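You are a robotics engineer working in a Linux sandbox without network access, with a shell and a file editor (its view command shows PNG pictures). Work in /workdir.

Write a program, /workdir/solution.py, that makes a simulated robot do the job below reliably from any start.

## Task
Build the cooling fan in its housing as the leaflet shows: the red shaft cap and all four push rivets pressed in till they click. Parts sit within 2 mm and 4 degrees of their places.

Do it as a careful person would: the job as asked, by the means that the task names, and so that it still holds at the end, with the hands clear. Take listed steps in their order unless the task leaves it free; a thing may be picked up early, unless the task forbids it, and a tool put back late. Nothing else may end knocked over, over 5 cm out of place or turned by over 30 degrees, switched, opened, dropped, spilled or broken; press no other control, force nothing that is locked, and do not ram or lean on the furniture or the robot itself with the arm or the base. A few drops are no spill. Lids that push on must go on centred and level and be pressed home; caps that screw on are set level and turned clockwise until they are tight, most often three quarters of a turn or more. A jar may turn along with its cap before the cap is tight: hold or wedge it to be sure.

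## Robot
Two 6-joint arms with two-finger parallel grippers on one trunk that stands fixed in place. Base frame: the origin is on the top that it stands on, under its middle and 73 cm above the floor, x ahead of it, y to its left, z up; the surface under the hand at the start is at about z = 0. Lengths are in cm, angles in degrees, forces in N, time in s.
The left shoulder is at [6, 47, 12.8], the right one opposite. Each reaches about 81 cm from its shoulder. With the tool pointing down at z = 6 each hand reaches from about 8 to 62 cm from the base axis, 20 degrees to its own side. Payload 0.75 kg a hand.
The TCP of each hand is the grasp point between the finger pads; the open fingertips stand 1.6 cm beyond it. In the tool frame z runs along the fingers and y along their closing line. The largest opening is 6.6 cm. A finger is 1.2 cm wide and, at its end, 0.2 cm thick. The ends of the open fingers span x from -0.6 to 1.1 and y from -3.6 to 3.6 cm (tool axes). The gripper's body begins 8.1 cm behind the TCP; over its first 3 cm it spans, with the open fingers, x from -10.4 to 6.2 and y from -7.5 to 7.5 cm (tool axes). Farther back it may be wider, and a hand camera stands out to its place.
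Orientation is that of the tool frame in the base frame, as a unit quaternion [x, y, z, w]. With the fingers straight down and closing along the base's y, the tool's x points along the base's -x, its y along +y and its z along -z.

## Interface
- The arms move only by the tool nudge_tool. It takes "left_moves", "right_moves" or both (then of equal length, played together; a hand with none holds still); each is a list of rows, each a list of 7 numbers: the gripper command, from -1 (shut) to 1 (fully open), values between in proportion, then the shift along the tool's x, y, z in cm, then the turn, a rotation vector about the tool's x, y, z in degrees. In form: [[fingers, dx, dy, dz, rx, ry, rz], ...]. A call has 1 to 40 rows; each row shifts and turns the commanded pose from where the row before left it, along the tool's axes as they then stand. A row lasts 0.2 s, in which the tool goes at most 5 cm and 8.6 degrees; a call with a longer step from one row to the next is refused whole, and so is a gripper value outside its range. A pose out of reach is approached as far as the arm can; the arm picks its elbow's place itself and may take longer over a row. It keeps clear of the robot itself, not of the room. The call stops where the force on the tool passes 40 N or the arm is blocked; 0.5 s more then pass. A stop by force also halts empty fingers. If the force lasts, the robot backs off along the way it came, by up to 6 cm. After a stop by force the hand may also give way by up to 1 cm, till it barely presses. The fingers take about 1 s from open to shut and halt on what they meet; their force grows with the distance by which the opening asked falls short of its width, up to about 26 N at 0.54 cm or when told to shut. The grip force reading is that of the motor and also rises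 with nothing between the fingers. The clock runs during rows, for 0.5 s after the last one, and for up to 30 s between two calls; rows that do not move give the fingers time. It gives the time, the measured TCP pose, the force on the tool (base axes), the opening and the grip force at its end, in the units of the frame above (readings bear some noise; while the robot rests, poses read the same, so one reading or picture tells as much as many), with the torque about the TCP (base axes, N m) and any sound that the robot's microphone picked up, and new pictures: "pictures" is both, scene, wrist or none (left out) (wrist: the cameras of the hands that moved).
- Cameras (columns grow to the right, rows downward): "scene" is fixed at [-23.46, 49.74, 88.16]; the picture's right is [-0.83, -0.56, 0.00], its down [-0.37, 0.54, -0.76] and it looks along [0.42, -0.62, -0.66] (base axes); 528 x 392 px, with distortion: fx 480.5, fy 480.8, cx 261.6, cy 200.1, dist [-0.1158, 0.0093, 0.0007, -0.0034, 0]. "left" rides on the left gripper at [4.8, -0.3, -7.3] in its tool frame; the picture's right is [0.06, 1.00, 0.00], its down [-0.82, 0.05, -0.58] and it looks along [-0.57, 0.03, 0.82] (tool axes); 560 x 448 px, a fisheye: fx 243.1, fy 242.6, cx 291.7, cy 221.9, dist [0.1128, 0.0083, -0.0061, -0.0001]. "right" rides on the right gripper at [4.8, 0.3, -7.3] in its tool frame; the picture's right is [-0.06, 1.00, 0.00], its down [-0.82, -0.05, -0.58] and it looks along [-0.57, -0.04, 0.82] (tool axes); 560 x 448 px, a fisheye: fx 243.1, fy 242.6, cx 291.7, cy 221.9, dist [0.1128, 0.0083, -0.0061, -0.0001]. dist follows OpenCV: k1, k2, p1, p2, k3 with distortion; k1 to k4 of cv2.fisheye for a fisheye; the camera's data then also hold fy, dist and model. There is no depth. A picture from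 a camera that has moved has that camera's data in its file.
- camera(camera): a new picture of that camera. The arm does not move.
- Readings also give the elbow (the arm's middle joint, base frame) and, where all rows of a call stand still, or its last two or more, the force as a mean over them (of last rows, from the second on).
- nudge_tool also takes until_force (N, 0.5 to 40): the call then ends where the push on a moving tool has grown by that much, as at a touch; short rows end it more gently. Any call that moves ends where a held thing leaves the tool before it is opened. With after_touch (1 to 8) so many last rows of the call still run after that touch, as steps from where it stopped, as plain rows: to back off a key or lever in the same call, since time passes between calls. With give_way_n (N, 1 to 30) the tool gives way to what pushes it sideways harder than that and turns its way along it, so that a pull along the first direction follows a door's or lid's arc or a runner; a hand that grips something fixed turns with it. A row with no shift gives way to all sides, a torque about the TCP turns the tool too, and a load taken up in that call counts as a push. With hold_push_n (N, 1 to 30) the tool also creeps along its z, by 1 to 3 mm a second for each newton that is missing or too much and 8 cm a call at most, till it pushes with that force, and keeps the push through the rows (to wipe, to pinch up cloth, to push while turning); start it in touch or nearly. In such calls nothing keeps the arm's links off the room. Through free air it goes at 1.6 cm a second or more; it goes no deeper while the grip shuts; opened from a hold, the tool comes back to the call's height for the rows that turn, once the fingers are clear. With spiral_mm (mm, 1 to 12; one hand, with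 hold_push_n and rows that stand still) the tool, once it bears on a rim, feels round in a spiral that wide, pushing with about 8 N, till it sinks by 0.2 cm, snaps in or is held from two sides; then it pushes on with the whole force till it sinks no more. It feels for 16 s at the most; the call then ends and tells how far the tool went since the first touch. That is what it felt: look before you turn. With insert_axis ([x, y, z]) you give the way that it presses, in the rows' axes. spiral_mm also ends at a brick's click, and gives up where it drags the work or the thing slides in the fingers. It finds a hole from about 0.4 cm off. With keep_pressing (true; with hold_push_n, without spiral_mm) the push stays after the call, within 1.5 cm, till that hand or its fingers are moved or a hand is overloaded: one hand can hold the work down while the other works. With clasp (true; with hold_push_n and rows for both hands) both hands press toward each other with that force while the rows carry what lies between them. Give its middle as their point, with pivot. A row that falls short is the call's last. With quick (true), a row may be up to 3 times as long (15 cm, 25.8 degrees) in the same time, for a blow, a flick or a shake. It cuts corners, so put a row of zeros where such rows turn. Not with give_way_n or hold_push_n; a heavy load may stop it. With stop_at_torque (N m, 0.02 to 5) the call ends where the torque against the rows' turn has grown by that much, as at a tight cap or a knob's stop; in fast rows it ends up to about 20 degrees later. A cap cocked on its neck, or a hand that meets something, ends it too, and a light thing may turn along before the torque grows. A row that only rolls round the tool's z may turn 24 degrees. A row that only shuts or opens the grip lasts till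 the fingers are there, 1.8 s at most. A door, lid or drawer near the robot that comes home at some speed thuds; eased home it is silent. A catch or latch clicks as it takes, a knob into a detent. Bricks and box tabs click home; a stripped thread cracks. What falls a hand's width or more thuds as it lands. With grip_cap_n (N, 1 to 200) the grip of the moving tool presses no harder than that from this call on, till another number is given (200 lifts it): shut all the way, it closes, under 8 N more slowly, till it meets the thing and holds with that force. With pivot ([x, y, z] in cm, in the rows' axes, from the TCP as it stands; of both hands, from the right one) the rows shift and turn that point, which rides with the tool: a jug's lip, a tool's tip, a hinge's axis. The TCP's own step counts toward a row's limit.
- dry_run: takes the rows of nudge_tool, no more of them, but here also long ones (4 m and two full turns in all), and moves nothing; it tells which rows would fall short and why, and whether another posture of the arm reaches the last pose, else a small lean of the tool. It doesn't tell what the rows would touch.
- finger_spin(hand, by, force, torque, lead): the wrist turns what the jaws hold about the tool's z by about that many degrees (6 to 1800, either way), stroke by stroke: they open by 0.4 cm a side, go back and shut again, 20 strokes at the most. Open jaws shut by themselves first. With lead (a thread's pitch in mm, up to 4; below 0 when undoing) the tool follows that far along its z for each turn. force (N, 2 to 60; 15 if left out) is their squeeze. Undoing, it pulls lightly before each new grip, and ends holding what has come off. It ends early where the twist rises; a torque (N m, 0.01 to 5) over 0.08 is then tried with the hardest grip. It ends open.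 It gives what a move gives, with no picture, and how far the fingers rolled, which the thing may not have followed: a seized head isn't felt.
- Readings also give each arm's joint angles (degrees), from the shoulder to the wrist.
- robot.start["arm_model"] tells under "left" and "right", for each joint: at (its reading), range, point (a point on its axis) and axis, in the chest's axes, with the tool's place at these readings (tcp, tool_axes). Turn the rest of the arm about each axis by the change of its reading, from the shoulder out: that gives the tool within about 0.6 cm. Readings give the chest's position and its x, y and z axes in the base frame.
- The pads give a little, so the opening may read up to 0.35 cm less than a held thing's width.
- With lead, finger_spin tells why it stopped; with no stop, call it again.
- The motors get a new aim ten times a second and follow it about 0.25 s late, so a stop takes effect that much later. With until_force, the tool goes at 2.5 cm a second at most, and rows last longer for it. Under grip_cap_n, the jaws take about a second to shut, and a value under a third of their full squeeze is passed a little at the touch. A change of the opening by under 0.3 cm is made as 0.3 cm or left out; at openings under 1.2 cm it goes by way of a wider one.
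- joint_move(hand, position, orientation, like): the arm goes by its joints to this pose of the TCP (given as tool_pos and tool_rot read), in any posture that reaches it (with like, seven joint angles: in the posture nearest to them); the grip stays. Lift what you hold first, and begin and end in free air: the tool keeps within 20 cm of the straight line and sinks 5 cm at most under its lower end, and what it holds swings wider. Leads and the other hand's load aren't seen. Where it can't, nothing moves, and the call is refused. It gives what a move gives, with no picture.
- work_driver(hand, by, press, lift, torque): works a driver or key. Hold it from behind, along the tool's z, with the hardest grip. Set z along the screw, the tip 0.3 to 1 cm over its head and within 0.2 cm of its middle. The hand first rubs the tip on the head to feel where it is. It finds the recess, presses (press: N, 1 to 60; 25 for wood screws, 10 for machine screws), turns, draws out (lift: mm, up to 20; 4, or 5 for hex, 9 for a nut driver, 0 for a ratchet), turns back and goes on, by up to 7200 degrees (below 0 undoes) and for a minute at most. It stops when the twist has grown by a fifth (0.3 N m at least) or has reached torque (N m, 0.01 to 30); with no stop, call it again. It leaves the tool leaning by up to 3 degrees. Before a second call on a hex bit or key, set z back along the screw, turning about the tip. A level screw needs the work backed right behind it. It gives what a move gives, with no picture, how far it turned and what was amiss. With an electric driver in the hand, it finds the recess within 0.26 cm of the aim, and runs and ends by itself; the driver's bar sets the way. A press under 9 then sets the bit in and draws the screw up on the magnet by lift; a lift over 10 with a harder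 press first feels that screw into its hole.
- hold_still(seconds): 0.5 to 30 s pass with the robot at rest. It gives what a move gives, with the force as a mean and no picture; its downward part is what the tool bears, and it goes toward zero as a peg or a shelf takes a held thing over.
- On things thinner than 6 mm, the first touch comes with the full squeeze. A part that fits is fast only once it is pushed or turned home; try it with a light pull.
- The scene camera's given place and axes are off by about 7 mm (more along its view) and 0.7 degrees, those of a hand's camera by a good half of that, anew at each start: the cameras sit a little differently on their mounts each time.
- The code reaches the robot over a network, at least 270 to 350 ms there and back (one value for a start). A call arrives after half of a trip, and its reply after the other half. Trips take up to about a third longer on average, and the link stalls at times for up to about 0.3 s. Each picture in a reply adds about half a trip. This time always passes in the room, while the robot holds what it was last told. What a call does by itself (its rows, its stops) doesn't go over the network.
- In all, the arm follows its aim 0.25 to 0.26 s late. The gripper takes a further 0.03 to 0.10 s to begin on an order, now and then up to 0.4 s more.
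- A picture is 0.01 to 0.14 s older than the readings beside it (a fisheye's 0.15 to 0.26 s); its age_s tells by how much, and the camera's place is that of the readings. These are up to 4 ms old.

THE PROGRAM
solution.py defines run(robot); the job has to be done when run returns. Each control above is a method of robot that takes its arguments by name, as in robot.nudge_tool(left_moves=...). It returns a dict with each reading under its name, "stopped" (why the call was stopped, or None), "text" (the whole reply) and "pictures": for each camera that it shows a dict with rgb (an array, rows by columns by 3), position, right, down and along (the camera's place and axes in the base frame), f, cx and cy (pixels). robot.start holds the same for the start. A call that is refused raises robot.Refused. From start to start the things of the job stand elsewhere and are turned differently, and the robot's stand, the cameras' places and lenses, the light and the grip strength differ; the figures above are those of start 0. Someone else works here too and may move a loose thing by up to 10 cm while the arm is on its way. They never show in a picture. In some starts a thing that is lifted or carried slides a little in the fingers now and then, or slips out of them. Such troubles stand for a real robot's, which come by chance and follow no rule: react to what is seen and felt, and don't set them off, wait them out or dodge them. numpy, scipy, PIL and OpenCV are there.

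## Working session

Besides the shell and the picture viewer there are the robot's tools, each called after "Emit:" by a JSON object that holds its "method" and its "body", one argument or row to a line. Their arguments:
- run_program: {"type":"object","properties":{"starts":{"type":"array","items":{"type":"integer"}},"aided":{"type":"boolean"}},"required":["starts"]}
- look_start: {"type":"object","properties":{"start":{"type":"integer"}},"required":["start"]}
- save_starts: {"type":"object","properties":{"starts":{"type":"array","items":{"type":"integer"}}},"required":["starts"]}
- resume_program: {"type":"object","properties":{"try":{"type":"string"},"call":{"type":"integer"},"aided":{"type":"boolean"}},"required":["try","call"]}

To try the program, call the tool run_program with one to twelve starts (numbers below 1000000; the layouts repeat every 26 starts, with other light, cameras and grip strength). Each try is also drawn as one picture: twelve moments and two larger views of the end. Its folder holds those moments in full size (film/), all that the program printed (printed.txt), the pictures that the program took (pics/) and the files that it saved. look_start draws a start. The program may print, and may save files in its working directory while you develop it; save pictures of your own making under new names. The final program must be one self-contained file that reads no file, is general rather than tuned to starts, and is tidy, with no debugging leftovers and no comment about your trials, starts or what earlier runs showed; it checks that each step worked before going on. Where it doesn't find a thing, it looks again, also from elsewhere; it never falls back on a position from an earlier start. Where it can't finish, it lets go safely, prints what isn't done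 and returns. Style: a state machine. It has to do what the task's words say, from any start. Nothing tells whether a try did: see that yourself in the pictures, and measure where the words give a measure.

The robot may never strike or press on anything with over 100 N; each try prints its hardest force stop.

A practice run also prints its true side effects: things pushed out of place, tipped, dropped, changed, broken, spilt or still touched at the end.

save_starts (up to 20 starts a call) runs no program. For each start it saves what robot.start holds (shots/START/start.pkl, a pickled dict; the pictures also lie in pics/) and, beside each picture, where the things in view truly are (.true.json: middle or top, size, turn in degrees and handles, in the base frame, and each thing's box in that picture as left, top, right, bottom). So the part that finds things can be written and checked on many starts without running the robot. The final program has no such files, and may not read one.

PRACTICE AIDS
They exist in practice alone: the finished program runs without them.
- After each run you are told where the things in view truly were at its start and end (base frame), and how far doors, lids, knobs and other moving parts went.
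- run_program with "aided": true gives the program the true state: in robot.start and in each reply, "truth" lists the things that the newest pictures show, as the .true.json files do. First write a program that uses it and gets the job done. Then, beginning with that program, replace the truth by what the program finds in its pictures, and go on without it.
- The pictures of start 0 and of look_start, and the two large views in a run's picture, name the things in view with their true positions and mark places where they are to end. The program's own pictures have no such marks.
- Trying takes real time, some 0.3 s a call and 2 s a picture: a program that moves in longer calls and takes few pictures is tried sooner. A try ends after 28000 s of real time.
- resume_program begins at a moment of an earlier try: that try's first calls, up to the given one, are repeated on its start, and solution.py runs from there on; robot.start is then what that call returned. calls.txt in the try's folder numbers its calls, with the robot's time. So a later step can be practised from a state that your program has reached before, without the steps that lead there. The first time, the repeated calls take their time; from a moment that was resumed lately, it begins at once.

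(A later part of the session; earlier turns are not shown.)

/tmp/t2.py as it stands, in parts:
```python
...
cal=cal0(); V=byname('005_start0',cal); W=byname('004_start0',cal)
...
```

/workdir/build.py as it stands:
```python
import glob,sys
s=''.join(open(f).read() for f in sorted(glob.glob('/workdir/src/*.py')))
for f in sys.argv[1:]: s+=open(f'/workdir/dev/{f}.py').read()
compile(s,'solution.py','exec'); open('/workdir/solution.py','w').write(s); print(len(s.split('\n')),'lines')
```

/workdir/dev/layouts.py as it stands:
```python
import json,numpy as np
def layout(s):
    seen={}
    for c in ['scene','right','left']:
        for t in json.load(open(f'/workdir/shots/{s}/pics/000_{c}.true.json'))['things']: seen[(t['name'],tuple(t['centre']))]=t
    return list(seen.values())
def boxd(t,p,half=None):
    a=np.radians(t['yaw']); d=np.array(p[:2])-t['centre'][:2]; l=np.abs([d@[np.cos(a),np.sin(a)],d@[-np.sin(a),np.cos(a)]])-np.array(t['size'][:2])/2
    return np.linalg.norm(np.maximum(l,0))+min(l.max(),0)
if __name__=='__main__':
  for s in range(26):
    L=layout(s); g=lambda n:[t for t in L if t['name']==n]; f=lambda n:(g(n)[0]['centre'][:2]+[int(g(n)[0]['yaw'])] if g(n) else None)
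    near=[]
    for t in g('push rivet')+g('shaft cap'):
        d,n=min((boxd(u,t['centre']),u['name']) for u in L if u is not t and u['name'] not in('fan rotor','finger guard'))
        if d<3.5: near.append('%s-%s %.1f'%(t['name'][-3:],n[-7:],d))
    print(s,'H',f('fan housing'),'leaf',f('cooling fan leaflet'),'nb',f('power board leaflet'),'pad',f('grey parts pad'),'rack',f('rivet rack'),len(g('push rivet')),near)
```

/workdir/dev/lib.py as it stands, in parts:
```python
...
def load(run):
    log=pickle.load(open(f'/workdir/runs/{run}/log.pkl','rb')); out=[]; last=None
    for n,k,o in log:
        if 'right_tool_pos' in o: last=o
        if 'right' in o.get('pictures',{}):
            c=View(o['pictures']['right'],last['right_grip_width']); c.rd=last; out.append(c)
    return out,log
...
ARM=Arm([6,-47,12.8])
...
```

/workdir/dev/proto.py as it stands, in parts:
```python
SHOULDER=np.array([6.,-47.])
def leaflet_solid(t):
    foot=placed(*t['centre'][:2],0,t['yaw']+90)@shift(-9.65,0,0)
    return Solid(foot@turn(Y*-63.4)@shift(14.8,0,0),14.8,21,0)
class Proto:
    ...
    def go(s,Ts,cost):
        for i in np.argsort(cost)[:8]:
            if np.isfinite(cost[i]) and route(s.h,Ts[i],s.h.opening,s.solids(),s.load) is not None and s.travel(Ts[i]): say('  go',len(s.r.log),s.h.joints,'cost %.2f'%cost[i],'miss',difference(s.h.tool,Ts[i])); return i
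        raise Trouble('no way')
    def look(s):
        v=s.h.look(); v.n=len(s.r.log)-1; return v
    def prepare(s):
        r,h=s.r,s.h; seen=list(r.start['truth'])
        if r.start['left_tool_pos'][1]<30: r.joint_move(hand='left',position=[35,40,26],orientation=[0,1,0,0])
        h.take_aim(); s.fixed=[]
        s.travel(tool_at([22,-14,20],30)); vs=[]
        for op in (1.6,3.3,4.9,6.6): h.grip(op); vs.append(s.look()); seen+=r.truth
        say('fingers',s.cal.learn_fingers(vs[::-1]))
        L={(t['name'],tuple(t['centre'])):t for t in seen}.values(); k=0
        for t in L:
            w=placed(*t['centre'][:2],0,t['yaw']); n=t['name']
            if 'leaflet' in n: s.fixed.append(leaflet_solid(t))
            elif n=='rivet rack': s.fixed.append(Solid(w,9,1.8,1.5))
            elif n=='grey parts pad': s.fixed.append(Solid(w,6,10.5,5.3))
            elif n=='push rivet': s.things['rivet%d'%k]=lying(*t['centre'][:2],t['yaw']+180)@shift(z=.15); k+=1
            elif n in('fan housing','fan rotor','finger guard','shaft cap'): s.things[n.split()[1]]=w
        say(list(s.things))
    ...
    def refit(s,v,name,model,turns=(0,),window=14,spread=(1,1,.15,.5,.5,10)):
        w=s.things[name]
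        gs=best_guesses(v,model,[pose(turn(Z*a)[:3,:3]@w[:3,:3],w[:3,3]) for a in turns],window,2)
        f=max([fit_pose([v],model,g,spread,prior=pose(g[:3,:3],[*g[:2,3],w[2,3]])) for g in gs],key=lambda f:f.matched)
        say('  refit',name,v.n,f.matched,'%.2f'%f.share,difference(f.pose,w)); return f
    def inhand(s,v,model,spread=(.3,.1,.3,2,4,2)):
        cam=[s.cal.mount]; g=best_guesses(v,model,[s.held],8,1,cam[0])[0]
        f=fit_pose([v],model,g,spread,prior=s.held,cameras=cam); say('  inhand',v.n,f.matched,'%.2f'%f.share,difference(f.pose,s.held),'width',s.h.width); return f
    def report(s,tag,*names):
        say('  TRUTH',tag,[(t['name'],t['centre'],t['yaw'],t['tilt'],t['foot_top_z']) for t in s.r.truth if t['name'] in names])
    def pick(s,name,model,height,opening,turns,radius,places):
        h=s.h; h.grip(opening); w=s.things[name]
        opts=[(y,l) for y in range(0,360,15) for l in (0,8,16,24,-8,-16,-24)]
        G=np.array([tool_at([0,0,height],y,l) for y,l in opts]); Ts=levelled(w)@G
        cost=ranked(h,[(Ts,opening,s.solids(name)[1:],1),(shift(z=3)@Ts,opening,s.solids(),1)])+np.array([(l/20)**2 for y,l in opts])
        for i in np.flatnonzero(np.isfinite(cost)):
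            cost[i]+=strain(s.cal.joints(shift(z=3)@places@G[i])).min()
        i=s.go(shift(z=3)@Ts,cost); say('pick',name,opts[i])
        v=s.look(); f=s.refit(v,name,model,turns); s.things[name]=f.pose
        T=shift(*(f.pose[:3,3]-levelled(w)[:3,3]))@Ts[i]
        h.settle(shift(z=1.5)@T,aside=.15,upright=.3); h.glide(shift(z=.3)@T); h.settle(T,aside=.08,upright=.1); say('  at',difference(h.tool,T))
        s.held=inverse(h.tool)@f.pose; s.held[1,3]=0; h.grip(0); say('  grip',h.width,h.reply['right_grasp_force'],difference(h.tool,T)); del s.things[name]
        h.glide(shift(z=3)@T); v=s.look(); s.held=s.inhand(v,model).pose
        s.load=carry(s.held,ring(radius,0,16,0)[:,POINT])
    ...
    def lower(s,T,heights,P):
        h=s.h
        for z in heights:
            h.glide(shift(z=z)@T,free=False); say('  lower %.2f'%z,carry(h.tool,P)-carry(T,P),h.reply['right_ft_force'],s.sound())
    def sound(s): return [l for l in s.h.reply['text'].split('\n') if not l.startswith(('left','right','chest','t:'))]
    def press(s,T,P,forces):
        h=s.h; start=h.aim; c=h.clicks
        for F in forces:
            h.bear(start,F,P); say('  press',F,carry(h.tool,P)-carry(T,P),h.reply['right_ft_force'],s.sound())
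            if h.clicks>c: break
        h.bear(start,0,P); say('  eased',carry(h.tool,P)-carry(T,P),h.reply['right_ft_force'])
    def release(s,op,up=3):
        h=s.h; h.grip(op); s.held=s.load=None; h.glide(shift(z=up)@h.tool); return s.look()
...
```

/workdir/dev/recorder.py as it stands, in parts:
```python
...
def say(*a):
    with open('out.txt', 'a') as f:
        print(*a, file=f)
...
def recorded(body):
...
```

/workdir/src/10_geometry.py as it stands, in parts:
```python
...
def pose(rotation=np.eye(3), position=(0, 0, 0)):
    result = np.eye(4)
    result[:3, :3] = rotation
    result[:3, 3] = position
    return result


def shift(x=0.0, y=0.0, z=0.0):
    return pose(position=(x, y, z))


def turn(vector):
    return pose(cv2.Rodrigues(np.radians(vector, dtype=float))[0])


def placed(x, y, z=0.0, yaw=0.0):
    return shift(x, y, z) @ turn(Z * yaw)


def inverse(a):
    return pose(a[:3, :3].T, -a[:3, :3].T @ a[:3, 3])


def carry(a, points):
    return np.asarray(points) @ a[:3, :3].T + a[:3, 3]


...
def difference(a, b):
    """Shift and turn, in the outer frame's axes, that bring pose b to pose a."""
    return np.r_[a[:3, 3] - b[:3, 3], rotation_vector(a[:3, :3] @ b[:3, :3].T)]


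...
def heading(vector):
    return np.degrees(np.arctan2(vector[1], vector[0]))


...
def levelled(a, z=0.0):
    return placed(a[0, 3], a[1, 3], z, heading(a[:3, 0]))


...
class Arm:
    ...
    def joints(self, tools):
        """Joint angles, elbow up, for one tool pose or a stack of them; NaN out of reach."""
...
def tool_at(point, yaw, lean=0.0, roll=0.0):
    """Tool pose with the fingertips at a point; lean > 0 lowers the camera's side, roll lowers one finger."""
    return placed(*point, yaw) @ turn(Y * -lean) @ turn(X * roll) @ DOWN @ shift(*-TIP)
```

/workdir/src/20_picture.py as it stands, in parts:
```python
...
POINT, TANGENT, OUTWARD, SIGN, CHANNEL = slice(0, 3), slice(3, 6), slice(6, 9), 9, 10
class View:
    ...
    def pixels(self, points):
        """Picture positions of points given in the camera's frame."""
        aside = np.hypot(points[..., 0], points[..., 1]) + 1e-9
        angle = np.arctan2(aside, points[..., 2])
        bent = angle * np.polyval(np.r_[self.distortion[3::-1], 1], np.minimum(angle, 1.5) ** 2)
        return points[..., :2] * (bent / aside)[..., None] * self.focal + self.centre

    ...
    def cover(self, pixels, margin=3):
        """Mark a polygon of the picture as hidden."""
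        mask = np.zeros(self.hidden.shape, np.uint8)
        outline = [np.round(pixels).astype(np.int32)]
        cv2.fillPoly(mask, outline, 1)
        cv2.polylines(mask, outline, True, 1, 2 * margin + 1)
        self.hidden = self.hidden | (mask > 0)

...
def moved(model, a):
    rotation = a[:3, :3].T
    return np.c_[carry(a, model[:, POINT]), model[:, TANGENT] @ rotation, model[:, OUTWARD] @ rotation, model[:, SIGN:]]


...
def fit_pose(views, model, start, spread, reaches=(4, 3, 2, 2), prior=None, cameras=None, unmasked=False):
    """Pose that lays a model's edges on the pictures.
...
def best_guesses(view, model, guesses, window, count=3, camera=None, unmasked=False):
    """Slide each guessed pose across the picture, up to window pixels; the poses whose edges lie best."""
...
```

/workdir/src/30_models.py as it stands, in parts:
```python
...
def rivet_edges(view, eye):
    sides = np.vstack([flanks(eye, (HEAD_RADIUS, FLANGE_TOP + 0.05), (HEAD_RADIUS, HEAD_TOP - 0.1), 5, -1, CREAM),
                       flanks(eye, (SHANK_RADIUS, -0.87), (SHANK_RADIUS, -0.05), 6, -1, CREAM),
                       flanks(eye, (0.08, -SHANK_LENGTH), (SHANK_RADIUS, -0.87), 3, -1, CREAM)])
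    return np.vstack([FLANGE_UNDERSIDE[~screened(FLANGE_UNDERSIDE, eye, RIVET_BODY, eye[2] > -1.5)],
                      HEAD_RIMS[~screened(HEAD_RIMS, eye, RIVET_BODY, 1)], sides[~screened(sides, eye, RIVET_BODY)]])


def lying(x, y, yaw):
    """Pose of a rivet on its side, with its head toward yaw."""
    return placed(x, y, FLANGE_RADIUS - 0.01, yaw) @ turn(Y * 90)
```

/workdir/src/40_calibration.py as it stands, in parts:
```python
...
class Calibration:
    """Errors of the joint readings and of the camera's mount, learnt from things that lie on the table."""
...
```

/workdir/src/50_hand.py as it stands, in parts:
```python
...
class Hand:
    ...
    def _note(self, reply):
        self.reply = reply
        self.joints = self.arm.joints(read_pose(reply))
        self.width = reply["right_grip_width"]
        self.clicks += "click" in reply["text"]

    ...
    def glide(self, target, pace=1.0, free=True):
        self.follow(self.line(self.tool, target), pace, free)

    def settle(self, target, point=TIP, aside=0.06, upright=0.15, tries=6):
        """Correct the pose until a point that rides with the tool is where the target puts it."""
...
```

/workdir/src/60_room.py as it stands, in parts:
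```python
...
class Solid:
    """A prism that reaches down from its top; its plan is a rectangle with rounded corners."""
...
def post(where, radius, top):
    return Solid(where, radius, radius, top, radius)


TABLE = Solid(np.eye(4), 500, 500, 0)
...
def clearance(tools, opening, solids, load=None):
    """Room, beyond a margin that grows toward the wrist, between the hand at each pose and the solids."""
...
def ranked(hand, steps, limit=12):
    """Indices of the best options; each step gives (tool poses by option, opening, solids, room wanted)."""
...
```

```bash
cd /workdir && cat > /tmp/f1.py <<'EOF'
import sys; sys.path.insert(0,'/workdir/dev')
from lib import *
from layouts import *
exec(open('/workdir/dev/proto.py').read().split('class Proto')[0])
class H: pass
h=H(); h.calibration=Calibration(ARM,np.eye(4))
def solids(L,skip=None):
    out=[post(np.eye(4),5,100),Solid(shift(y=-80),200,19,100)]
    for t in L:
        w=placed(*t['centre'][:2],0,t['yaw']); n=t['name']
        if t is skip: continue
        if 'leaflet' in n: out.append(leaflet_solid(t))
        elif n=='rivet rack': out.append(Solid(w,9,1.8,1.5))
        elif n=='grey parts pad': out.append(Solid(w,6,10.5,5.3))
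        elif n=='push rivet': out.append(post(w,1.2,1.3))
        elif n=='fan housing': out+=[Solid(w,6.2,6.2,3.8),post(w,5.7,5.05),post(w,1.7,6.2)]
    return out
for PL in (50,45):
  tot=dirn=0
  print('pick lean',PL)
  for s in range(26):
    L=layout(s); Ht=[t for t in L if t['name']=='fan housing'][0]; Hp=placed(*Ht['centre'][:2],0,Ht['yaw']); line='%2d '%s
    G=inverse(lying(0,0,180))@tool_at([-.32,0,.53],0,PL)
    for k in range(4):
        hole=Hp@turn(Z*90*k)@shift(5.25,5.25,4.05); az=np.arange(0,360,10)
        Ts=np.array([shift(*hole[:3,3])@turn(Z*a)@G for a in az]); S=solids(L)[:]
        c=ranked(h,[(shift(z=.2)@Ts,1.7,S,.5),(shift(z=3)@Ts,1.7,S,1)]); i=c.argmin(); q=ARM.joints(Ts[i])
        P=np.array([tool_at(hole[:3,3]+[0,0,1],y,l,r) for y in range(0,360,30) for l in (0,-10,10,-20,20) for r in (0,-10,10,-20,20)]); cp=ranked(h,[(P,0,S,.5),(shift(z=1.5)@P,0,S,1)])+(np.degrees(np.arccos(-P[:,2,2]))/25)**2; j=cp.argmin()
        line+='| %.1f n%2d q5 %3d p%.1f t%2d'%(c[i],np.sum(c<1.5),q[4],cp[j],np.degrees(np.arccos(-P[j,2,2])))
    line+=' || '
    for t in L:
        if t['name']=='push rivet':
            w=lying(*t['centre'][:2],t['yaw']+180)@shift(z=.15); T=(w@G)[None]; S=solids(L,t)
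            c=ranked(h,[(T,2.4,S,.5),(shift(z=2)@T,2.4,S,1)])[0]; tot+=1; dirn+=c<1.2
            opts=[(y,l,r) for y in (0,180) for l in (0,10,20,30,-10,-20,-30) for r in (0,)]
            V=np.array([levelled(placed(*w[:2,3],0,t['yaw']))@tool_at([-.45,0,.2+.5*np.sin(np.radians(abs(l)))],y,l,r) for y,l,r in opts]); cv=ranked(h,[(V,2.2,S,.5),(shift(z=2)@V,2.2,S,1)])+np.array([(l/25)**2 for y,l,r in opts])
            line+=' %4.1f/%3.1f'%(c,cv.min())
    print(line)
  print(dirn,tot)
  break
EOF
python /tmp/f1.py
```

```text
pick lean 50
 0 | 1.4 n 1 q5  60 p0.0 t 0| 0.3 n 4 q5  41 p0.0 t 0| 0.2 n 8 q5  77 p0.0 t 0| 0.9 n 1 q5  73 p0.2 t10 ||   inf/0.1  inf/0.8  inf/0.0  1.3/0.0
 1 | 0.2 n 8 q5  70 p0.0 t 0| inf n 0 q5  51 p0.2 t10| 0.3 n 8 q5  38 p0.0 t 0| 0.2 n14 q5  69 p0.0 t 0 ||   inf/0.0  inf/inf  inf/0.1  inf/inf
 2 | 0.3 n 6 q5  60 p0.0 t 0| 2.1 n 0 q5  26 p0.2 t10| 0.3 n 4 q5  42 p0.0 t 0| 0.3 n12 q5  49 p0.0 t 0 ||   inf/0.1  0.4/0.1  inf/0.1  inf/0.9
 3 | 1.4 n 2 q5  83 p0.0 t 0| 0.2 n14 q5  72 p0.0 t 0| 0.3 n 8 q5  59 p0.0 t 0| 0.6 n 2 q5  84 p0.1 t 0 ||   inf/1.5  inf/0.7  inf/0.1  inf/1.4
 4 | 3.8 n 0 q5  21 p0.6 t19| 0.9 n 2 q5  27 p0.0 t 0| 0.2 n12 q5  65 p0.0 t 0| 0.4 n 3 q5  33 p0.0 t 0 ||   inf/1.4  inf/0.2  inf/0.0  1.7/0.4
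 5 | 0.2 n14 q5  65 p0.0 t 0| 0.3 n 5 q5  51 p0.0 t 0| 4.4 n 0 q5  20 p0.6 t19| 0.8 n 3 q5  36 p0.2 t10 ||   inf/0.7  0.2/1.5  inf/0.2  inf/0.4
 6 | 0.3 n 7 q5  37 p0.0 t 0| 0.2 n13 q5  68 p0.0 t 0| 0.2 n 6 q5  64 p0.0 t 0| inf n 0 q5  50 p0.2 t10 ||   1.7/0.5  inf/0.0  inf/inf
 7 | 0.2 n14 q5  91 p0.0 t 0| 0.2 n 3 q5  81 p0.0 t 0| 1.4 n 1 q5  60 p0.0 t 0| 0.3 n 4 q5  43 p0.0 t 0 ||   inf/1.0  0.9/0.0  inf/0.5  inf/0.2
 8 | 0.5 n 3 q5  47 p0.5 t14| 0.3 n 8 q5  39 p0.0 t 0| 0.3 n 5 q5  60 p0.0 t 0| 1.6 n 0 q5  40 p0.8 t22 ||   inf/0.1  inf/0.0  1.5/0.6  inf/0.1
 9 | 0.2 n14 q5  80 p0.0 t 0| 0.3 n 7 q5  74 p0.2 t10| 2.1 n 0 q5  30 p1.4 t27| 0.3 n 4 q5  47 p0.5 t14 ||   0.2/0.1  inf/0.0  inf/0.0  inf/0.0
10 | 0.4 n 2 q5  34 p0.0 t 0| 0.2 n12 q5  57 p0.0 t 0| 0.2 n11 q5  86 p0.0 t 0| 2.6 n 0 q5  22 p0.3 t14 ||   inf/0.1  0.5/0.1  inf/1.5  inf/0.1
11 | 2.2 n 0 q5  26 p0.7 t19| 0.4 n 4 q5  33 p0.0 t 0| 0.2 n13 q5  77 p0.0 t 0| 0.3 n 3 q5  36 p0.2 t10 ||   inf/0.0  0.2/0.7  0.6/0.2  inf/0.2
12 | 0.2 n14 q5  76 p0.0 t 0| 0.3 n 4 q5  44 p0.2 t10| 2.4 n 0 q5  25 p0.6 t19| 0.5 n 3 q5  34 p0.0 t 0 ||   inf/0.9  0.2/0.0  0.8/0.1  inf/1.2
13 | 0.3 n 7 q5  76 p0.2 t10| 0.2 n14 q5  71 p0.0 t 0| 0.3 n 8 q5  79 p0.2 t10| 3.4 n 0 q5  23 p0.9 t22 ||   inf/0.0  0.2/0.0  inf/0.0  inf/0.0
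14 | 0.3 n 5 q5  61 p0.5 t14| 0.2 n14 q5  84 p0.0 t 0| 0.3 n 4 q5  41 p0.2 t10| 2.2 n 0 q5  33 p1.4 t27 ||   inf/inf  inf/0.1  2.3/0.0  inf/0.0
15 | 0.5 n 2 q5  44 p0.2 t10| 1.6 n 0 q5  37 p0.4 t14| 0.9 n 3 q5  32 p0.0 t 0| 0.2 n10 q5  71 p0.0 t 0 ||   1.6/0.7  inf/0.1  inf/0.8  1.9/0.0
16 | 0.4 n 2 q5  34 p0.0 t 0| 2.7 n 0 q5  22 p0.3 t14| 1.0 n 2 q5  25 p0.0 t 0| 0.2 n14 q5  74 p0.0 t 0 ||   inf/0.3  0.5/0.2  inf/0.0  0.2/0.2
17 | 1.6 n 0 q5  37 p0.9 t22| 0.3 n 4 q5  63 p0.6 t14| 0.2 n13 q5  87 p0.0 t 0| 0.3 n 6 q5  64 p0.0 t 0 ||   inf/0.4  0.2/0.1  inf/0.4  inf/1.5
18 | 0.2 n11 q5  88 p0.0 t 0| 1.4 n 1 q5  84 p0.2 t10| 1.4 n 1 q5  68 p0.0 t 0| 0.2 n 6 q5  52 p0.0 t 0 ||   inf/inf  inf/0.9  inf/0.7  2.3/0.0
19 | 0.2 n11 q5  86 p0.0 t 0| 1.4 n 1 q5  74 p0.3 t14| 1.4 n 1 q5  61 p0.2 t10| 0.3 n 4 q5  49 p0.0 t 0 ||   inf/inf  inf/0.0  1.6/1.0  inf/inf
20 | 0.2 n 7 q5  79 p0.0 t 0| 2.0 n 0 q5  27 p0.4 t14| 1.4 n 1 q5  61 p0.2 t10| 0.3 n 5 q5  50 p0.0 t 0 ||   inf/0.0  inf/0.0  inf/0.0  0.5/0.2
21 | 0.2 n10 q5  83 p0.0 t 0| 1.4 n 1 q5  73 p0.6 t14| 1.5 n 1 q5  59 p0.2 t10| 0.3 n 5 q5  46 p0.0 t 0 ||   inf/0.0  inf/0.1  inf/0.6  inf/2.7
22 | 0.3 n 3 q5  64 p0.6 t19| 0.3 n 8 q5  38 p0.0 t 0| 0.2 n12 q5  85 p0.0 t 0| 0.4 n 3 q5  68 p0.6 t19 ||   inf/0.1  inf/0.1  1.2/0.0  1.8/inf
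23 | 0.3 n 6 q5  76 p0.2 t10| 1.5 n 1 q5  38 p0.2 t10| 1.2 n 1 q5  23 p0.0 t 0| 0.2 n14 q5  89 p0.0 t 0 ||   inf/0.7  0.2/0.0  inf/0.0  inf/0.1
24 | 0.2 n10 q5  80 p0.0 t 0| 2.9 n 0 q5  24 p0.6 t14| 0.4 n 4 q5  34 p0.1 t 0| 0.2 n14 q5  58 p0.0 t 0 ||   inf/2.8  inf/inf  inf/0.1  inf/inf
25 | 0.3 n 8 q5  78 p0.2 t10| 2.3 n 0 q5  28 p0.6 t19| 1.4 n 1 q5  87 p0.0 t 0| 0.2 n13 q5  81 p0.0 t 0 ||   inf/0.1  0.3/0.1  inf/0.2  inf/0.0
17 103
```

```bash
cd /workdir && cat > /tmp/f2.py <<'EOF'
exec(open('/tmp/f1.py').read().split('for PL in')[0])
def grip(PL): return inverse(lying(0,0,180))@(tool_at([-.32,0,.53],0,PL) if PL>0 else tool_at([-.32,0,.53],180,PL))
for s in range(26):
    L=layout(s); Ht=[t for t in L if t['name']=='fan housing'][0]; Hp=placed(*Ht['centre'][:2],0,Ht['yaw']); S=solids(L)
    for k in range(4):
        hole=Hp@turn(Z*90*k)@shift(5.25,5.25,4.05); az=np.arange(0,360,4); line='%2d (%.0f,%.0f) '%(s,*hole[:2,3]); worst=0
        for PL in (50,56,-38,-28):
            Ts=np.array([shift(*hole[:3,3])@turn(Z*a)@grip(PL) for a in az])
            c=ranked(h,[(shift(z=.2)@Ts,1.7,S,.5)]); i=c.argmin(); q=ARM.joints(Ts[i]); worst=worst or c[i]
            line+='| %.1f %s %.1f'%(c[i],np.round(q[[0,2,3,4,5]]).astype(int),clearance(shift(z=.2)@Ts[i:i+1],1.7,S)[0])
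        if worst>.9: print(line)
EOF
python /tmp/f2.py 2>&1 | grep -v Warn
```

```text
 0 (25,3) | 1.4 [54 83 45 62 80] 0.1| 0.4 [56 83 38 59 90] 0.3| inf [ 87  80 -57  71 112] -2.1| inf [ 90  81 -66  75 120] -3.9
 1 (41,-5) | 1.6 [ 64  40 -37  99 -69] 0.2| 1.3 [ 62  37 -31 100 -68] 0.3| inf [ 66  93 -66  52 108] -0.5| inf [ 69  96 -80  57 122] -0.9
 2 (42,-3) | 1.7 [  58   94  -42   29 -118] 0.1| 0.6 [  56   90  -25   32 -139] 0.3| inf [ 66  84 -63  54 103] -0.5| inf [ 68  87 -77  57 117] -1.3
 3 (26,-6) | 1.0 [ 74 122 -61  24 -94] 0.3| 0.3 [ 73  56 -19 105 -35] 0.4| 1.2 [  73  131 -117   22  135] 0.3| 1.4 [  72  137 -147   35  162] 0.2
 4 (39,3) | 2.8 [  59   89  -20   22 -153] 0.0| 2.3 [  59   83  -12   32 -161] 0.1| inf [ 72  68 -58  62  99] -0.5| inf [ 74  71 -71  64 110] -0.9
 5 (41,2) | 2.1 [  58   89  -24   23 -147] 0.1| 1.4 [  57   83   -9   31 -165] 0.3| inf [ 70  70 -59  60  99] -0.5| inf [ 72  73 -72  62 110] -0.9
 6 (42,-5) | inf [ 62  87 -47  51 -90] -0.3| 1.2 [ 61  41 -32  96 -71] 0.2| inf [ 65  92 -66  51 107] -0.5| inf [ 67  95 -80  56 121] -0.9
 7 (26,-1) | 1.4 [51 94 47 58 77] 0.1| 0.5 [53 92 40 58 84] 0.3| inf [ 86  92 -59  67 117] -1.2| inf [ 89  93 -68  72 125] -2.8
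 8 (44,2) | 1.5 [  59   78  -38   37 -120] 0.1| 0.6 [  58   72  -27   44 -130] 0.3| inf [ 66  67 -58  58  95] -0.4| inf [ 68  71 -72  59 108] -2.0
 9 (45,5) | 1.7 [  57   73  -26   32 -141] 0.1| 0.9 [  56   66  -14   40 -156] 0.3| inf [ 67  54 -55  62  89] -0.5| inf [ 69  59 -69  62 101] -0.9
10 (41,-0) | 1.8 [39 39 40 89 81] 0.1| 1.0 [  56   89  -13   29 -159] 0.3| inf [ 69  79 -61  57 102] -0.5| inf [ 71  82 -74  60 114] -0.9
11 (41,3) | 1.9 [ 51  85  25  25 144] 0.1| 1.0 [ 53  80  11  33 161] 0.3| inf [ 70  66 -58  61  97] -0.5| inf [ 72  70 -71  63 108] -0.6
12 (40,3) | 2.0 [ 52  87  25  24 145] 0.1| 1.2 [ 54  82  11  32 163] 0.3| inf [ 71  68 -58  62  98] -0.5| inf [ 73  71 -71  63 109] -0.6
13 (48,-1) | 2.4 [  50   84  -15   24 -159] 0.1| 1.8 [  49   77   -9   34 -165] 0.2| inf [ 61  71 -60  53  94] -0.5| inf [ 63  75 -75  54 109] -0.9
14 (49,1) | 1.7 [  52   73  -25   32 -142] 0.1| 1.0 [  51   66  -13   40 -157] 0.3| inf [ 61  59 -56  56  88] -0.5| inf [ 63  65 -72  56 102] -0.9
15 (37,3) | 1.0 [ 72  60 -42  71 -87] 0.1| 0.4 [ 52  84  29  38 129] 0.3| 1.6 [ 75  58 -54  76 103] 0.2| inf [ 77  75 -71  66 112] -0.4
16 (38,2) | 2.0 [ 52  94  33  23 134] 0.1| 0.9 [ 54  89  16  30 155] 0.3| inf [ 73  76 -59  61 103] -0.5| inf [ 75  79 -72  64 114] -0.6
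17 (48,-1) | 1.5 [  55   76  -37   38 -121] 0.1| 0.6 [  54   70  -26   45 -131] 0.3| inf [ 61  69 -59  54  93] -0.3| inf [ 63  74 -75  55 108] -2.1
18 (25,0) | 1.4 [52 83 44 69 73] 0.1| 0.5 [54 81 37 68 79] 0.3| inf [ 87  88 -58  68 115] -1.0| inf [ 89  89 -67  73 123] -2.3
19 (25,5) | 1.4 [55 78 45 63 83] 0.1| 0.4 [58 78 37 60 92] 0.3| inf [ 87  74 -56  73 109] -2.3| inf [ 90  75 -65  76 117] -4.0
20 (36,4) | 1.3 [46 45 40 83 84] 0.2| 0.6 [  64   85  -21   33 -146] 0.3| 1.6 [  44   39   52   90 -101] 0.2| inf [ 78  71 -69  67 111] -0.9
20 (25,5) | 1.4 [55 74 44 67 81] 0.1| 0.4 [57 75 37 64 90] 0.3| inf [ 87  73 -56  73 109] -2.1| inf [ 90  74 -65  76 117] -3.9
23 (30,3) | 1.4 [53 92 48 42 97] 0.1| 0.3 [ 55  89  36  42 113] 0.3| inf [ 82  77 -58  67 108] 0.3| inf [ 84  79 -68  71 117] 0.2
24 (42,2) | 2.2 [  57   89  -22   22 -150] 0.1| 1.5 [  56   83  -13   32 -159] 0.2| inf [ 69  72 -59  59  99] -0.5| inf [ 71  75 -73  61 111] -0.9
25 (35,6) | 1.9 [ 56  89  30  25 137] 0.1| 0.9 [ 57  83  19  34 148] 0.2| inf [ 77  64 -57  67 100] -0.4| inf [ 79  67 -68  69 109] -0.6
25 (26,1) | 1.2 [  73  111  -46   19 -119] 0.3| 0.4 [54 60 32 88 66] 0.3| 1.9 [  74  118 -108   18  123] 0.3| 1.5 [  74  124 -147   29  158] 0.2
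```

```bash
cd /workdir && sed -i 's/self.clicks += "click" in reply\["text"\]/self.clicks += any(sound in reply["text"] for sound in ("snap", "click"))/' src/50_hand.py && python - <<'EOF'
import pickle,base64,numpy as np
st=pickle.load(open('/workdir/dev/st011.pkl','rb'))
log=pickle.load(open('/workdir/runs/011_start0/log.pkl','rb'))
st['start']={k:log[0][2][k] for k in ('arm_model','chest position','chest axes')}
print([k for k in log[0][2]]); print(log[101][2]['text'])
src=open('/workdir/dev/proto.py').read().split('def body')[0]
open('/workdir/dev/proto_base.py','w').write(src+"import base64\nST=pickle.loads(base64.b64decode(%r))\n"%base64.b64encode(pickle.dumps(st)))
EOF
cat > dev/riv1.py <<'EOF'
LEAN=54
GRIP=inverse(lying(0,0,180))@tool_at([-.38,0,.58],0,LEAN)
def aslying(p):
    return lying(p[0,3],p[1,3],heading(p[:3,2]))
class Riv(Proto):
    def resume(s):
        c=s.cal; c.given_mount,c.mount,c.offsets=ST['given'],ST['mount'],ST['offsets']; s.things=dict(ST['things']); s.h.extra_trail=ST['trail']; s.h.aim=ST['aim']; s.h.opening=ST['opening']; s.fixed=[]
        for tl,core,top,r in ST['fixed']: s.fixed.append(Solid(inverse(tl),*(core+r),top,r))
    def solids(s,*without):
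        out=[TABLE,post(np.eye(4),5,100),Solid(shift(y=-80),200,19,100)]+s.fixed
        for n,w in s.things.items():
            if n in without or n=='guard': continue
            out+=[Solid(w,6.2,6.2,3.8),post(w,5.7,5.05),post(w,1.7,6.2)] if n=='housing' else [post(levelled(w@shift(z=-.15)),1.1,1.3)] if w[2,3]<2 else [post(levelled(w),.66,5.2)]
        return out
    def rfit(s,vs,name,turns=(-8,0,8),window=14):
        w=s.things[name]
        gs=best_guesses(vs[-1],rivet_edges,[pose(turn(Z*a)[:3,:3]@w[:3,:3],w[:3,3]) for a in turns],window,2)
        f=max([fit_pose(vs,rivet_edges,g,(1,1,.1,1,1,15),prior=aslying(g)) for g in gs],key=lambda f:f.matched)
        say('  rfit',name,vs[-1].n,f.matched,'%.2f'%f.share,difference(f.pose,w)); s.things[name]=f.pose; return f
    def stage(s,name):
        h=s.h; h.grip(2.2); w=aslying(s.things[name])
        opts=[(y,l) for y in (0,180) for l in (0,10,20,30,-10,-20,-30)]
        G=np.array([inverse(lying(0,0,180))@tool_at([-.5,0,.2+.5*np.sin(np.radians(abs(l)))],y,l) for y,l in opts]); S=s.solids(name)[1:]
        cost=ranked(h,[(w@G,2.2,S,.5),(shift(z=2.5)@w@G,2.2,S,1)])+np.array([(l/25)**2 for y,l in opts])
        i=s.go(shift(z=2.5)@w@G,cost); v=s.look(); f=s.rfit([v],name); w=aslying(f.pose); w[2,3]=f.pose[2,3]
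        if ranked(h,[((w@GRIP)[None],2.2,S,.5),((shift(z=2)@w@GRIP)[None],2.2,S,1)])[0]<1.35: return v
        T=w@G[i]; h.settle(shift(z=1.4)@T,aside=.1,upright=.3); h.glide(shift(z=.3)@T); h.settle(T,aside=.08,upright=.1); say('  at',difference(h.tool,T))
        s.held=inverse(h.tool)@f.pose; s.held[1,3]=0; h.grip(0); say('  grip',h.width,h.reply['right_grasp_force'],difference(h.tool,T)); del s.things[name]
        h.glide(shift(z=3)@T); v=s.look(); s.inhand(v,rivet_edges); s.load=carry(s.held,[[0,0,-1.2]])
        P=np.array([lying(x,y,a) for x in range(14,42,3) for y in range(-42,-12,3) for a in range(0,360,20)]); S=s.solids()[1:]
        cost=ranked(h,[(P@GRIP,2.2,S,3),(P@inverse(s.held),2.2,S,3)])+np.linalg.norm(s.cal.joints(P@inverse(s.held))-h.joints,axis=1)/300
        i=s.go(shift(z=2)@P@inverse(s.held),np.nan_to_num(cost,nan=np.inf,posinf=np.inf)); T=P[i]@inverse(s.held); say('  stage',P[i][:2,3],heading(P[i][:3,2]),cost[i],s.cal.joints(P[i]@GRIP))
        h.glide(shift(z=.4)@T); s.lower(T,[.1,-.05],s.held[:3,3]); s.things[name]=P[i]; v=s.release(2.2,2.5); s.rfit([v],name); s.report('staged','push rivet')
        return v
    def rivet(s,name,k):
        h=s.h; v0=s.stage(name); w=aslying(s.things[name]); T=w@GRIP
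        s.go((shift(z=2)@T)[None],np.zeros(1)); v=s.look(); f=s.rfit([v0,v],name,(0,)); w=aslying(f.pose); w[2,3]=f.pose[2,3]; T=w@GRIP
        h.settle(shift(z=1.2)@T,aside=.1,upright=.3); h.glide(shift(z=.3)@T); h.settle(T,aside=.08,upright=.08); say('  at',difference(h.tool,T),h.reply['right_ft_force'])
        v=s.look(); f=s.rfit([v0,v],name,(0,),6)
        s.held=inverse(h.tool)@f.pose; s.held[1,3]=0; h.grip(0); say('  grip',h.width,h.reply['right_grasp_force'],difference(h.tool,T)); del s.things[name]
        h.glide(shift(z=3)@T); v=s.look(); SP=(.15,.1,.1,1,2,1); s.held=s.inhand(v,rivet_edges,SP).pose; s.load=carry(s.held,[[0,0,-1.2]]); s.report('lifted','push rivet')
        hole=turn(Z*90*k)@shift(5.25,5.25,.55); P=np.array([shift(*(s.things['guard']@hole)[:3,3])@turn(Z*a) for a in range(0,360,4)]); Ts=P@inverse(s.held); S=s.solids()
        cost=ranked(h,[(shift(z=.4)@Ts,1.5,S,.2),(shift(z=3)@Ts,1.5,S,1)]); i=s.go(shift(z=3)@Ts,cost); tip=carry(s.held,[0,0,-1.18])
        for lift in (1.9,1.5):
            v=s.look(); s.held=s.inhand(v,rivet_edges,SP).pose; tip=carry(s.held,[0,0,-1.18])
            E=moved(rivet_edges(v,(inverse(s.held)@s.cal.mount)[:3,3]),inverse(s.cal.mount)@s.held); v.cover(cv2.convexHull(v.pixels(E[:,POINT]).astype(np.float32))[:,0])
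            f=s.refit(v,'guard',guard_edges,window=6,spread=(.3,.3,.15,.3,.3,1)); say('   hole',(f.pose@hole)[:3,3])
            T=pose(P[i][:3,:3],(f.pose@hole)[:3,3])@inverse(s.held); n=len(s.r.log); h.settle(shift(z=lift)@T,tip); say('  settled',len(s.r.log)-n,carry(h.tool,tip)-carry(shift(z=lift)@T,tip),difference(h.tool,T)[3:])
        s.look(); s.report('above','push rivet','finger guard')
        s.lower(T,[1.1,.8,.5,.3],tip); s.look(); s.report('held','push rivet')
        if (carry(h.tool,tip)-carry(T,tip))[2]<.8: s.press(T,tip,[3,6,9,12,15,18,22])
        s.look(); s.things[name]=shift(*(f.pose@hole)[:3,3]); s.release(1.9); s.report('done','push rivet','fan housing')
def body(r):
    r.start={**ST['start'],**r.start}
    p=Riv(r); p.resume(); say({n:w[:3,3] for n,w in p.things.items()})
    holes=sorted(range(4),key=lambda k:-np.linalg.norm((p.things['guard']@turn(Z*90*k)@shift(5.25,5.25))[:2,3]-SHOULDER))
    for j in range(2): say('== rivet',j); p.rivet('rivet%d'%(0,3,2,1)[j],holes[j])
run=recorded(body)
EOF
python build.py recorder proto_base riv1
```

```text
['stopped', 'text', 't', 'left_tool_pos', 'left_tool_rot', 'left_ft_force', 'left_ft_torque', 'left_grip_width', 'left_grasp_force', 'left_joint angles', 'left_elbow', 'right_tool_pos', 'right_tool_rot', 'right_ft_force', 'right_ft_torque', 'right_grip_width', 'right_grasp_force', 'right_joint angles', 'right_elbow', 'chest position', 'chest axes', 'truth', 'pictures', 'arm_model']
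t: 201.9
left_tool_pos: [39.42, 47.18, 20.18]
left_tool_rot: [0.0, 1.0, 0.002, -0.011]
left_ft_force: [0.5, -0.7, 0.3]
left_ft_torque: [-0.01, 0.0, -0.02]
left_grip_width: 6.6
left_grasp_force: 0.1
left_joint angles: [-0.2, -3.7, 0.0, 99.4, -0.2, 85.5, -0.2]
left_elbow: [10.0, 47.0, 43.1]
right_tool_pos: [30.49, -3.01, 4.91]
right_tool_rot: [0.034, 0.993, 0.01, -0.115]
right_ft_force: [-0.7, 3.2, 17.1]
right_ft_torque: [-0.03, 0.32, 0.08]
right_grip_width: 1.48
right_grasp_force: 25.8
right_joint angles: [56.2, 38.7, 0.0, 67.0, 12.1, 80.7, 57.4]
right_elbow: [19.01, -27.5, 32.52]
right joints allow a turn about the tool's z of: [110.0, -230.0]
chest position: [0.0, -0.0, 12.8]
chest axes: [[1.0, 0.0, 0.0002], [0.0, 1.0, 0.0], [-0.0002, 0.0, 1.0]]
1100 lines
```

Emit:
{"method": "resume_program", "body": {
  "try": "011_start0",
  "call": 139,
  "aided": true
}}

```text
start 0: the program ran to its end; ended at 272 s after 4 calls; force stops 0; side effects: none; picture: runs/012_start0/film.png
truly, at the start (base frame, cm): fan housing middle [29.7, -3.3, 2.1], turned 82.0 degrees; fan rotor middle [37.2, -20.0, 1.2], turned -90.0 degrees; finger guard middle [31.7, -41.8, 1.4], turned -52.0 degrees; shaft cap middle [10.5, -9.7, 0.6], turned 146.0 degrees; push rivet middle [24.3, -21.1, 0.7], turned -47.0 degrees; push rivet middle [19.6, 4.3, 0.7], turned -92.0 degrees; push rivet middle [39.9, -8.2, 0.7], turned -178.0 degrees; push rivet middle [14.9, -23.2, 0.7], turned -159.0 degrees; pink parts pad middle [30.0, 55.5, 0.6], turned -90.0 degrees; power board leaflet middle [57.4, 35.0, 13.3], turned -90.0 degrees; control card middle [36.5, 17.9, 3.2], turned 180.0 degrees; cartridge fuse middle [28.5, 17.8, 1.7], turned -90.0 degrees; cartridge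 fuse middle [22.5, 17.8, 1.7], turned -90.0 degrees; grey parts pad middle [30.0, 14.5, 1.1], turned -90.0 degrees; finned rectifier middle [37.0, 11.3, 3.0], turned 0.0 degrees; cooling fan leaflet middle [56.9, -22.8, 13.3], turned -91.0 degrees
truly, at the end (base frame, cm): fan housing middle [29.9, -3.1, 2.1], turned 82.0 degrees; fan rotor middle [29.8, -3.1, 2.2], turned -59.0 degrees; finger guard middle [29.9, -3.2, 4.9], turned -8.0 degrees; push rivet middle [24.3, -21.1, 0.7], turned -47.0 degrees; push rivet middle [19.6, 4.3, 0.7], turned -92.0 degrees; push rivet middle [39.9, -8.2, 0.7], turned -178.0 degrees; push rivet middle [14.9, -23.2, 0.7], turned -159.0 degrees; rivet rack middle [19.0, -9.0, 0.8], turned -90.0 degrees; pink parts pad middle [30.0, 55.5, 0.6], turned -90.0 degrees; power board leaflet middle [57.4, 35.0, 13.3], turned -90.0 degrees; terminal block middle [22.0, 11.2, 2.0], turned -90.0 degrees; board transformer middle [29.0, 11.2, 2.9], turned 0.0 degrees; cooling fan leaflet middle [56.9, -22.8, 13.3], turned -91.0 degrees; control card middle [36.5, 17.9, 3.2], turned 180.0 degrees; finned rectifier middle [37.0, 11.3, 3.0], turned 0.0 degrees; grey parts pad middle [30.0, 14.5, 1.1], turned -90.0 degrees
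EXCEPTION ile "solution.py", line 409, in screened
    first, last = np.maximum(ends[:, 0], -beyond), np.minimum(ends[:, 1], 1)
                                         ^^^^^^^
TypeError: The numpy boolean negative, the `-` operator, is not supported, use the `~` operator or the logical_not function instead.
```

```bash
cd /workdir && sed -i 's/RIVET_BODY, eye\[2\] > -1.5)/RIVET_BODY, float(eye[2] > -1.5))/' src/30_models.py && python build.py recorder proto_base riv1
```

```text
1100 lines
```

Emit:
{"method": "resume_program", "body": {
  "try": "011_start0",
  "call": 139,
  "aided": true
}}

```text
start 0: the program ran to its end; ended at 458 s after 111 calls; force stops 0; side effects: none; picture: runs/013_start0/film.png
truly, at the start (base frame, cm): fan housing middle [29.7, -3.3, 2.1], turned 82.0 degrees; fan rotor middle [37.2, -20.0, 1.2], turned -90.0 degrees; finger guard middle [31.7, -41.8, 1.4], turned -52.0 degrees; shaft cap middle [10.5, -9.7, 0.6], turned 146.0 degrees; push rivet middle [24.3, -21.1, 0.7], turned -47.0 degrees; push rivet middle [19.6, 4.3, 0.7], turned -92.0 degrees; push rivet middle [39.9, -8.2, 0.7], turned -178.0 degrees; push rivet middle [14.9, -23.2, 0.7], turned -159.0 degrees; pink parts pad middle [30.0, 55.5, 0.6], turned -90.0 degrees; power board leaflet middle [57.4, 35.0, 13.3], turned -90.0 degrees; control card middle [36.5, 17.9, 3.2], turned 180.0 degrees; cartridge fuse middle [28.5, 17.8, 1.7], turned -90.0 degrees; cartridge fuse middle [22.5, 17.8, 1.7], turned -90.0 degrees; grey parts pad middle [30.0, 14.5, 1.1], turned -90.0 degrees; finned rectifier middle [37.0, 11.3, 3.0], turned 0.0 degrees; cooling fan leaflet middle [56.9, -22.8, 13.3], turned -91.0 degrees
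truly, at the end (base frame, cm): fan housing middle [29.7, -3.3, 2.1], turned 83.0 degrees; fan rotor middle [29.7, -3.3, 2.2], turned -58.0 degrees; finger guard middle [29.8, -3.3, 4.9], turned -7.0 degrees; push rivet middle [35.6, 1.3, 4.0], turned -70.0 degrees; push rivet middle [19.6, 4.3, 0.7], turned -92.0 degrees; push rivet middle [39.9, -8.2, 0.7], turned -178.0 degrees; push rivet middle [25.1, 2.6, 4.0], turned -56.0 degrees; board transformer middle [29.0, 11.2, 2.9], turned 0.0 degrees; terminal block middle [22.0, 11.2, 2.0], turned -90.0 degrees; rivet rack middle [19.0, -9.0, 0.8], turned -90.0 degrees; grey parts pad middle [30.0, 14.5, 1.1], turned -90.0 degrees; finned rectifier middle [37.0, 11.3, 3.0], turned 0.0 degrees; cartridge fuse middle [28.5, 17.8, 1.7], turned -90.0 degrees; cartridge fuse middle [22.5, 17.8, 1.7], turned -90.0 degrees; control card middle [36.5, 17.9, 3.2], turned 180.0 degrees; pink parts pad middle [30.0, 55.5, 0.6], turned -90.0 degrees
```

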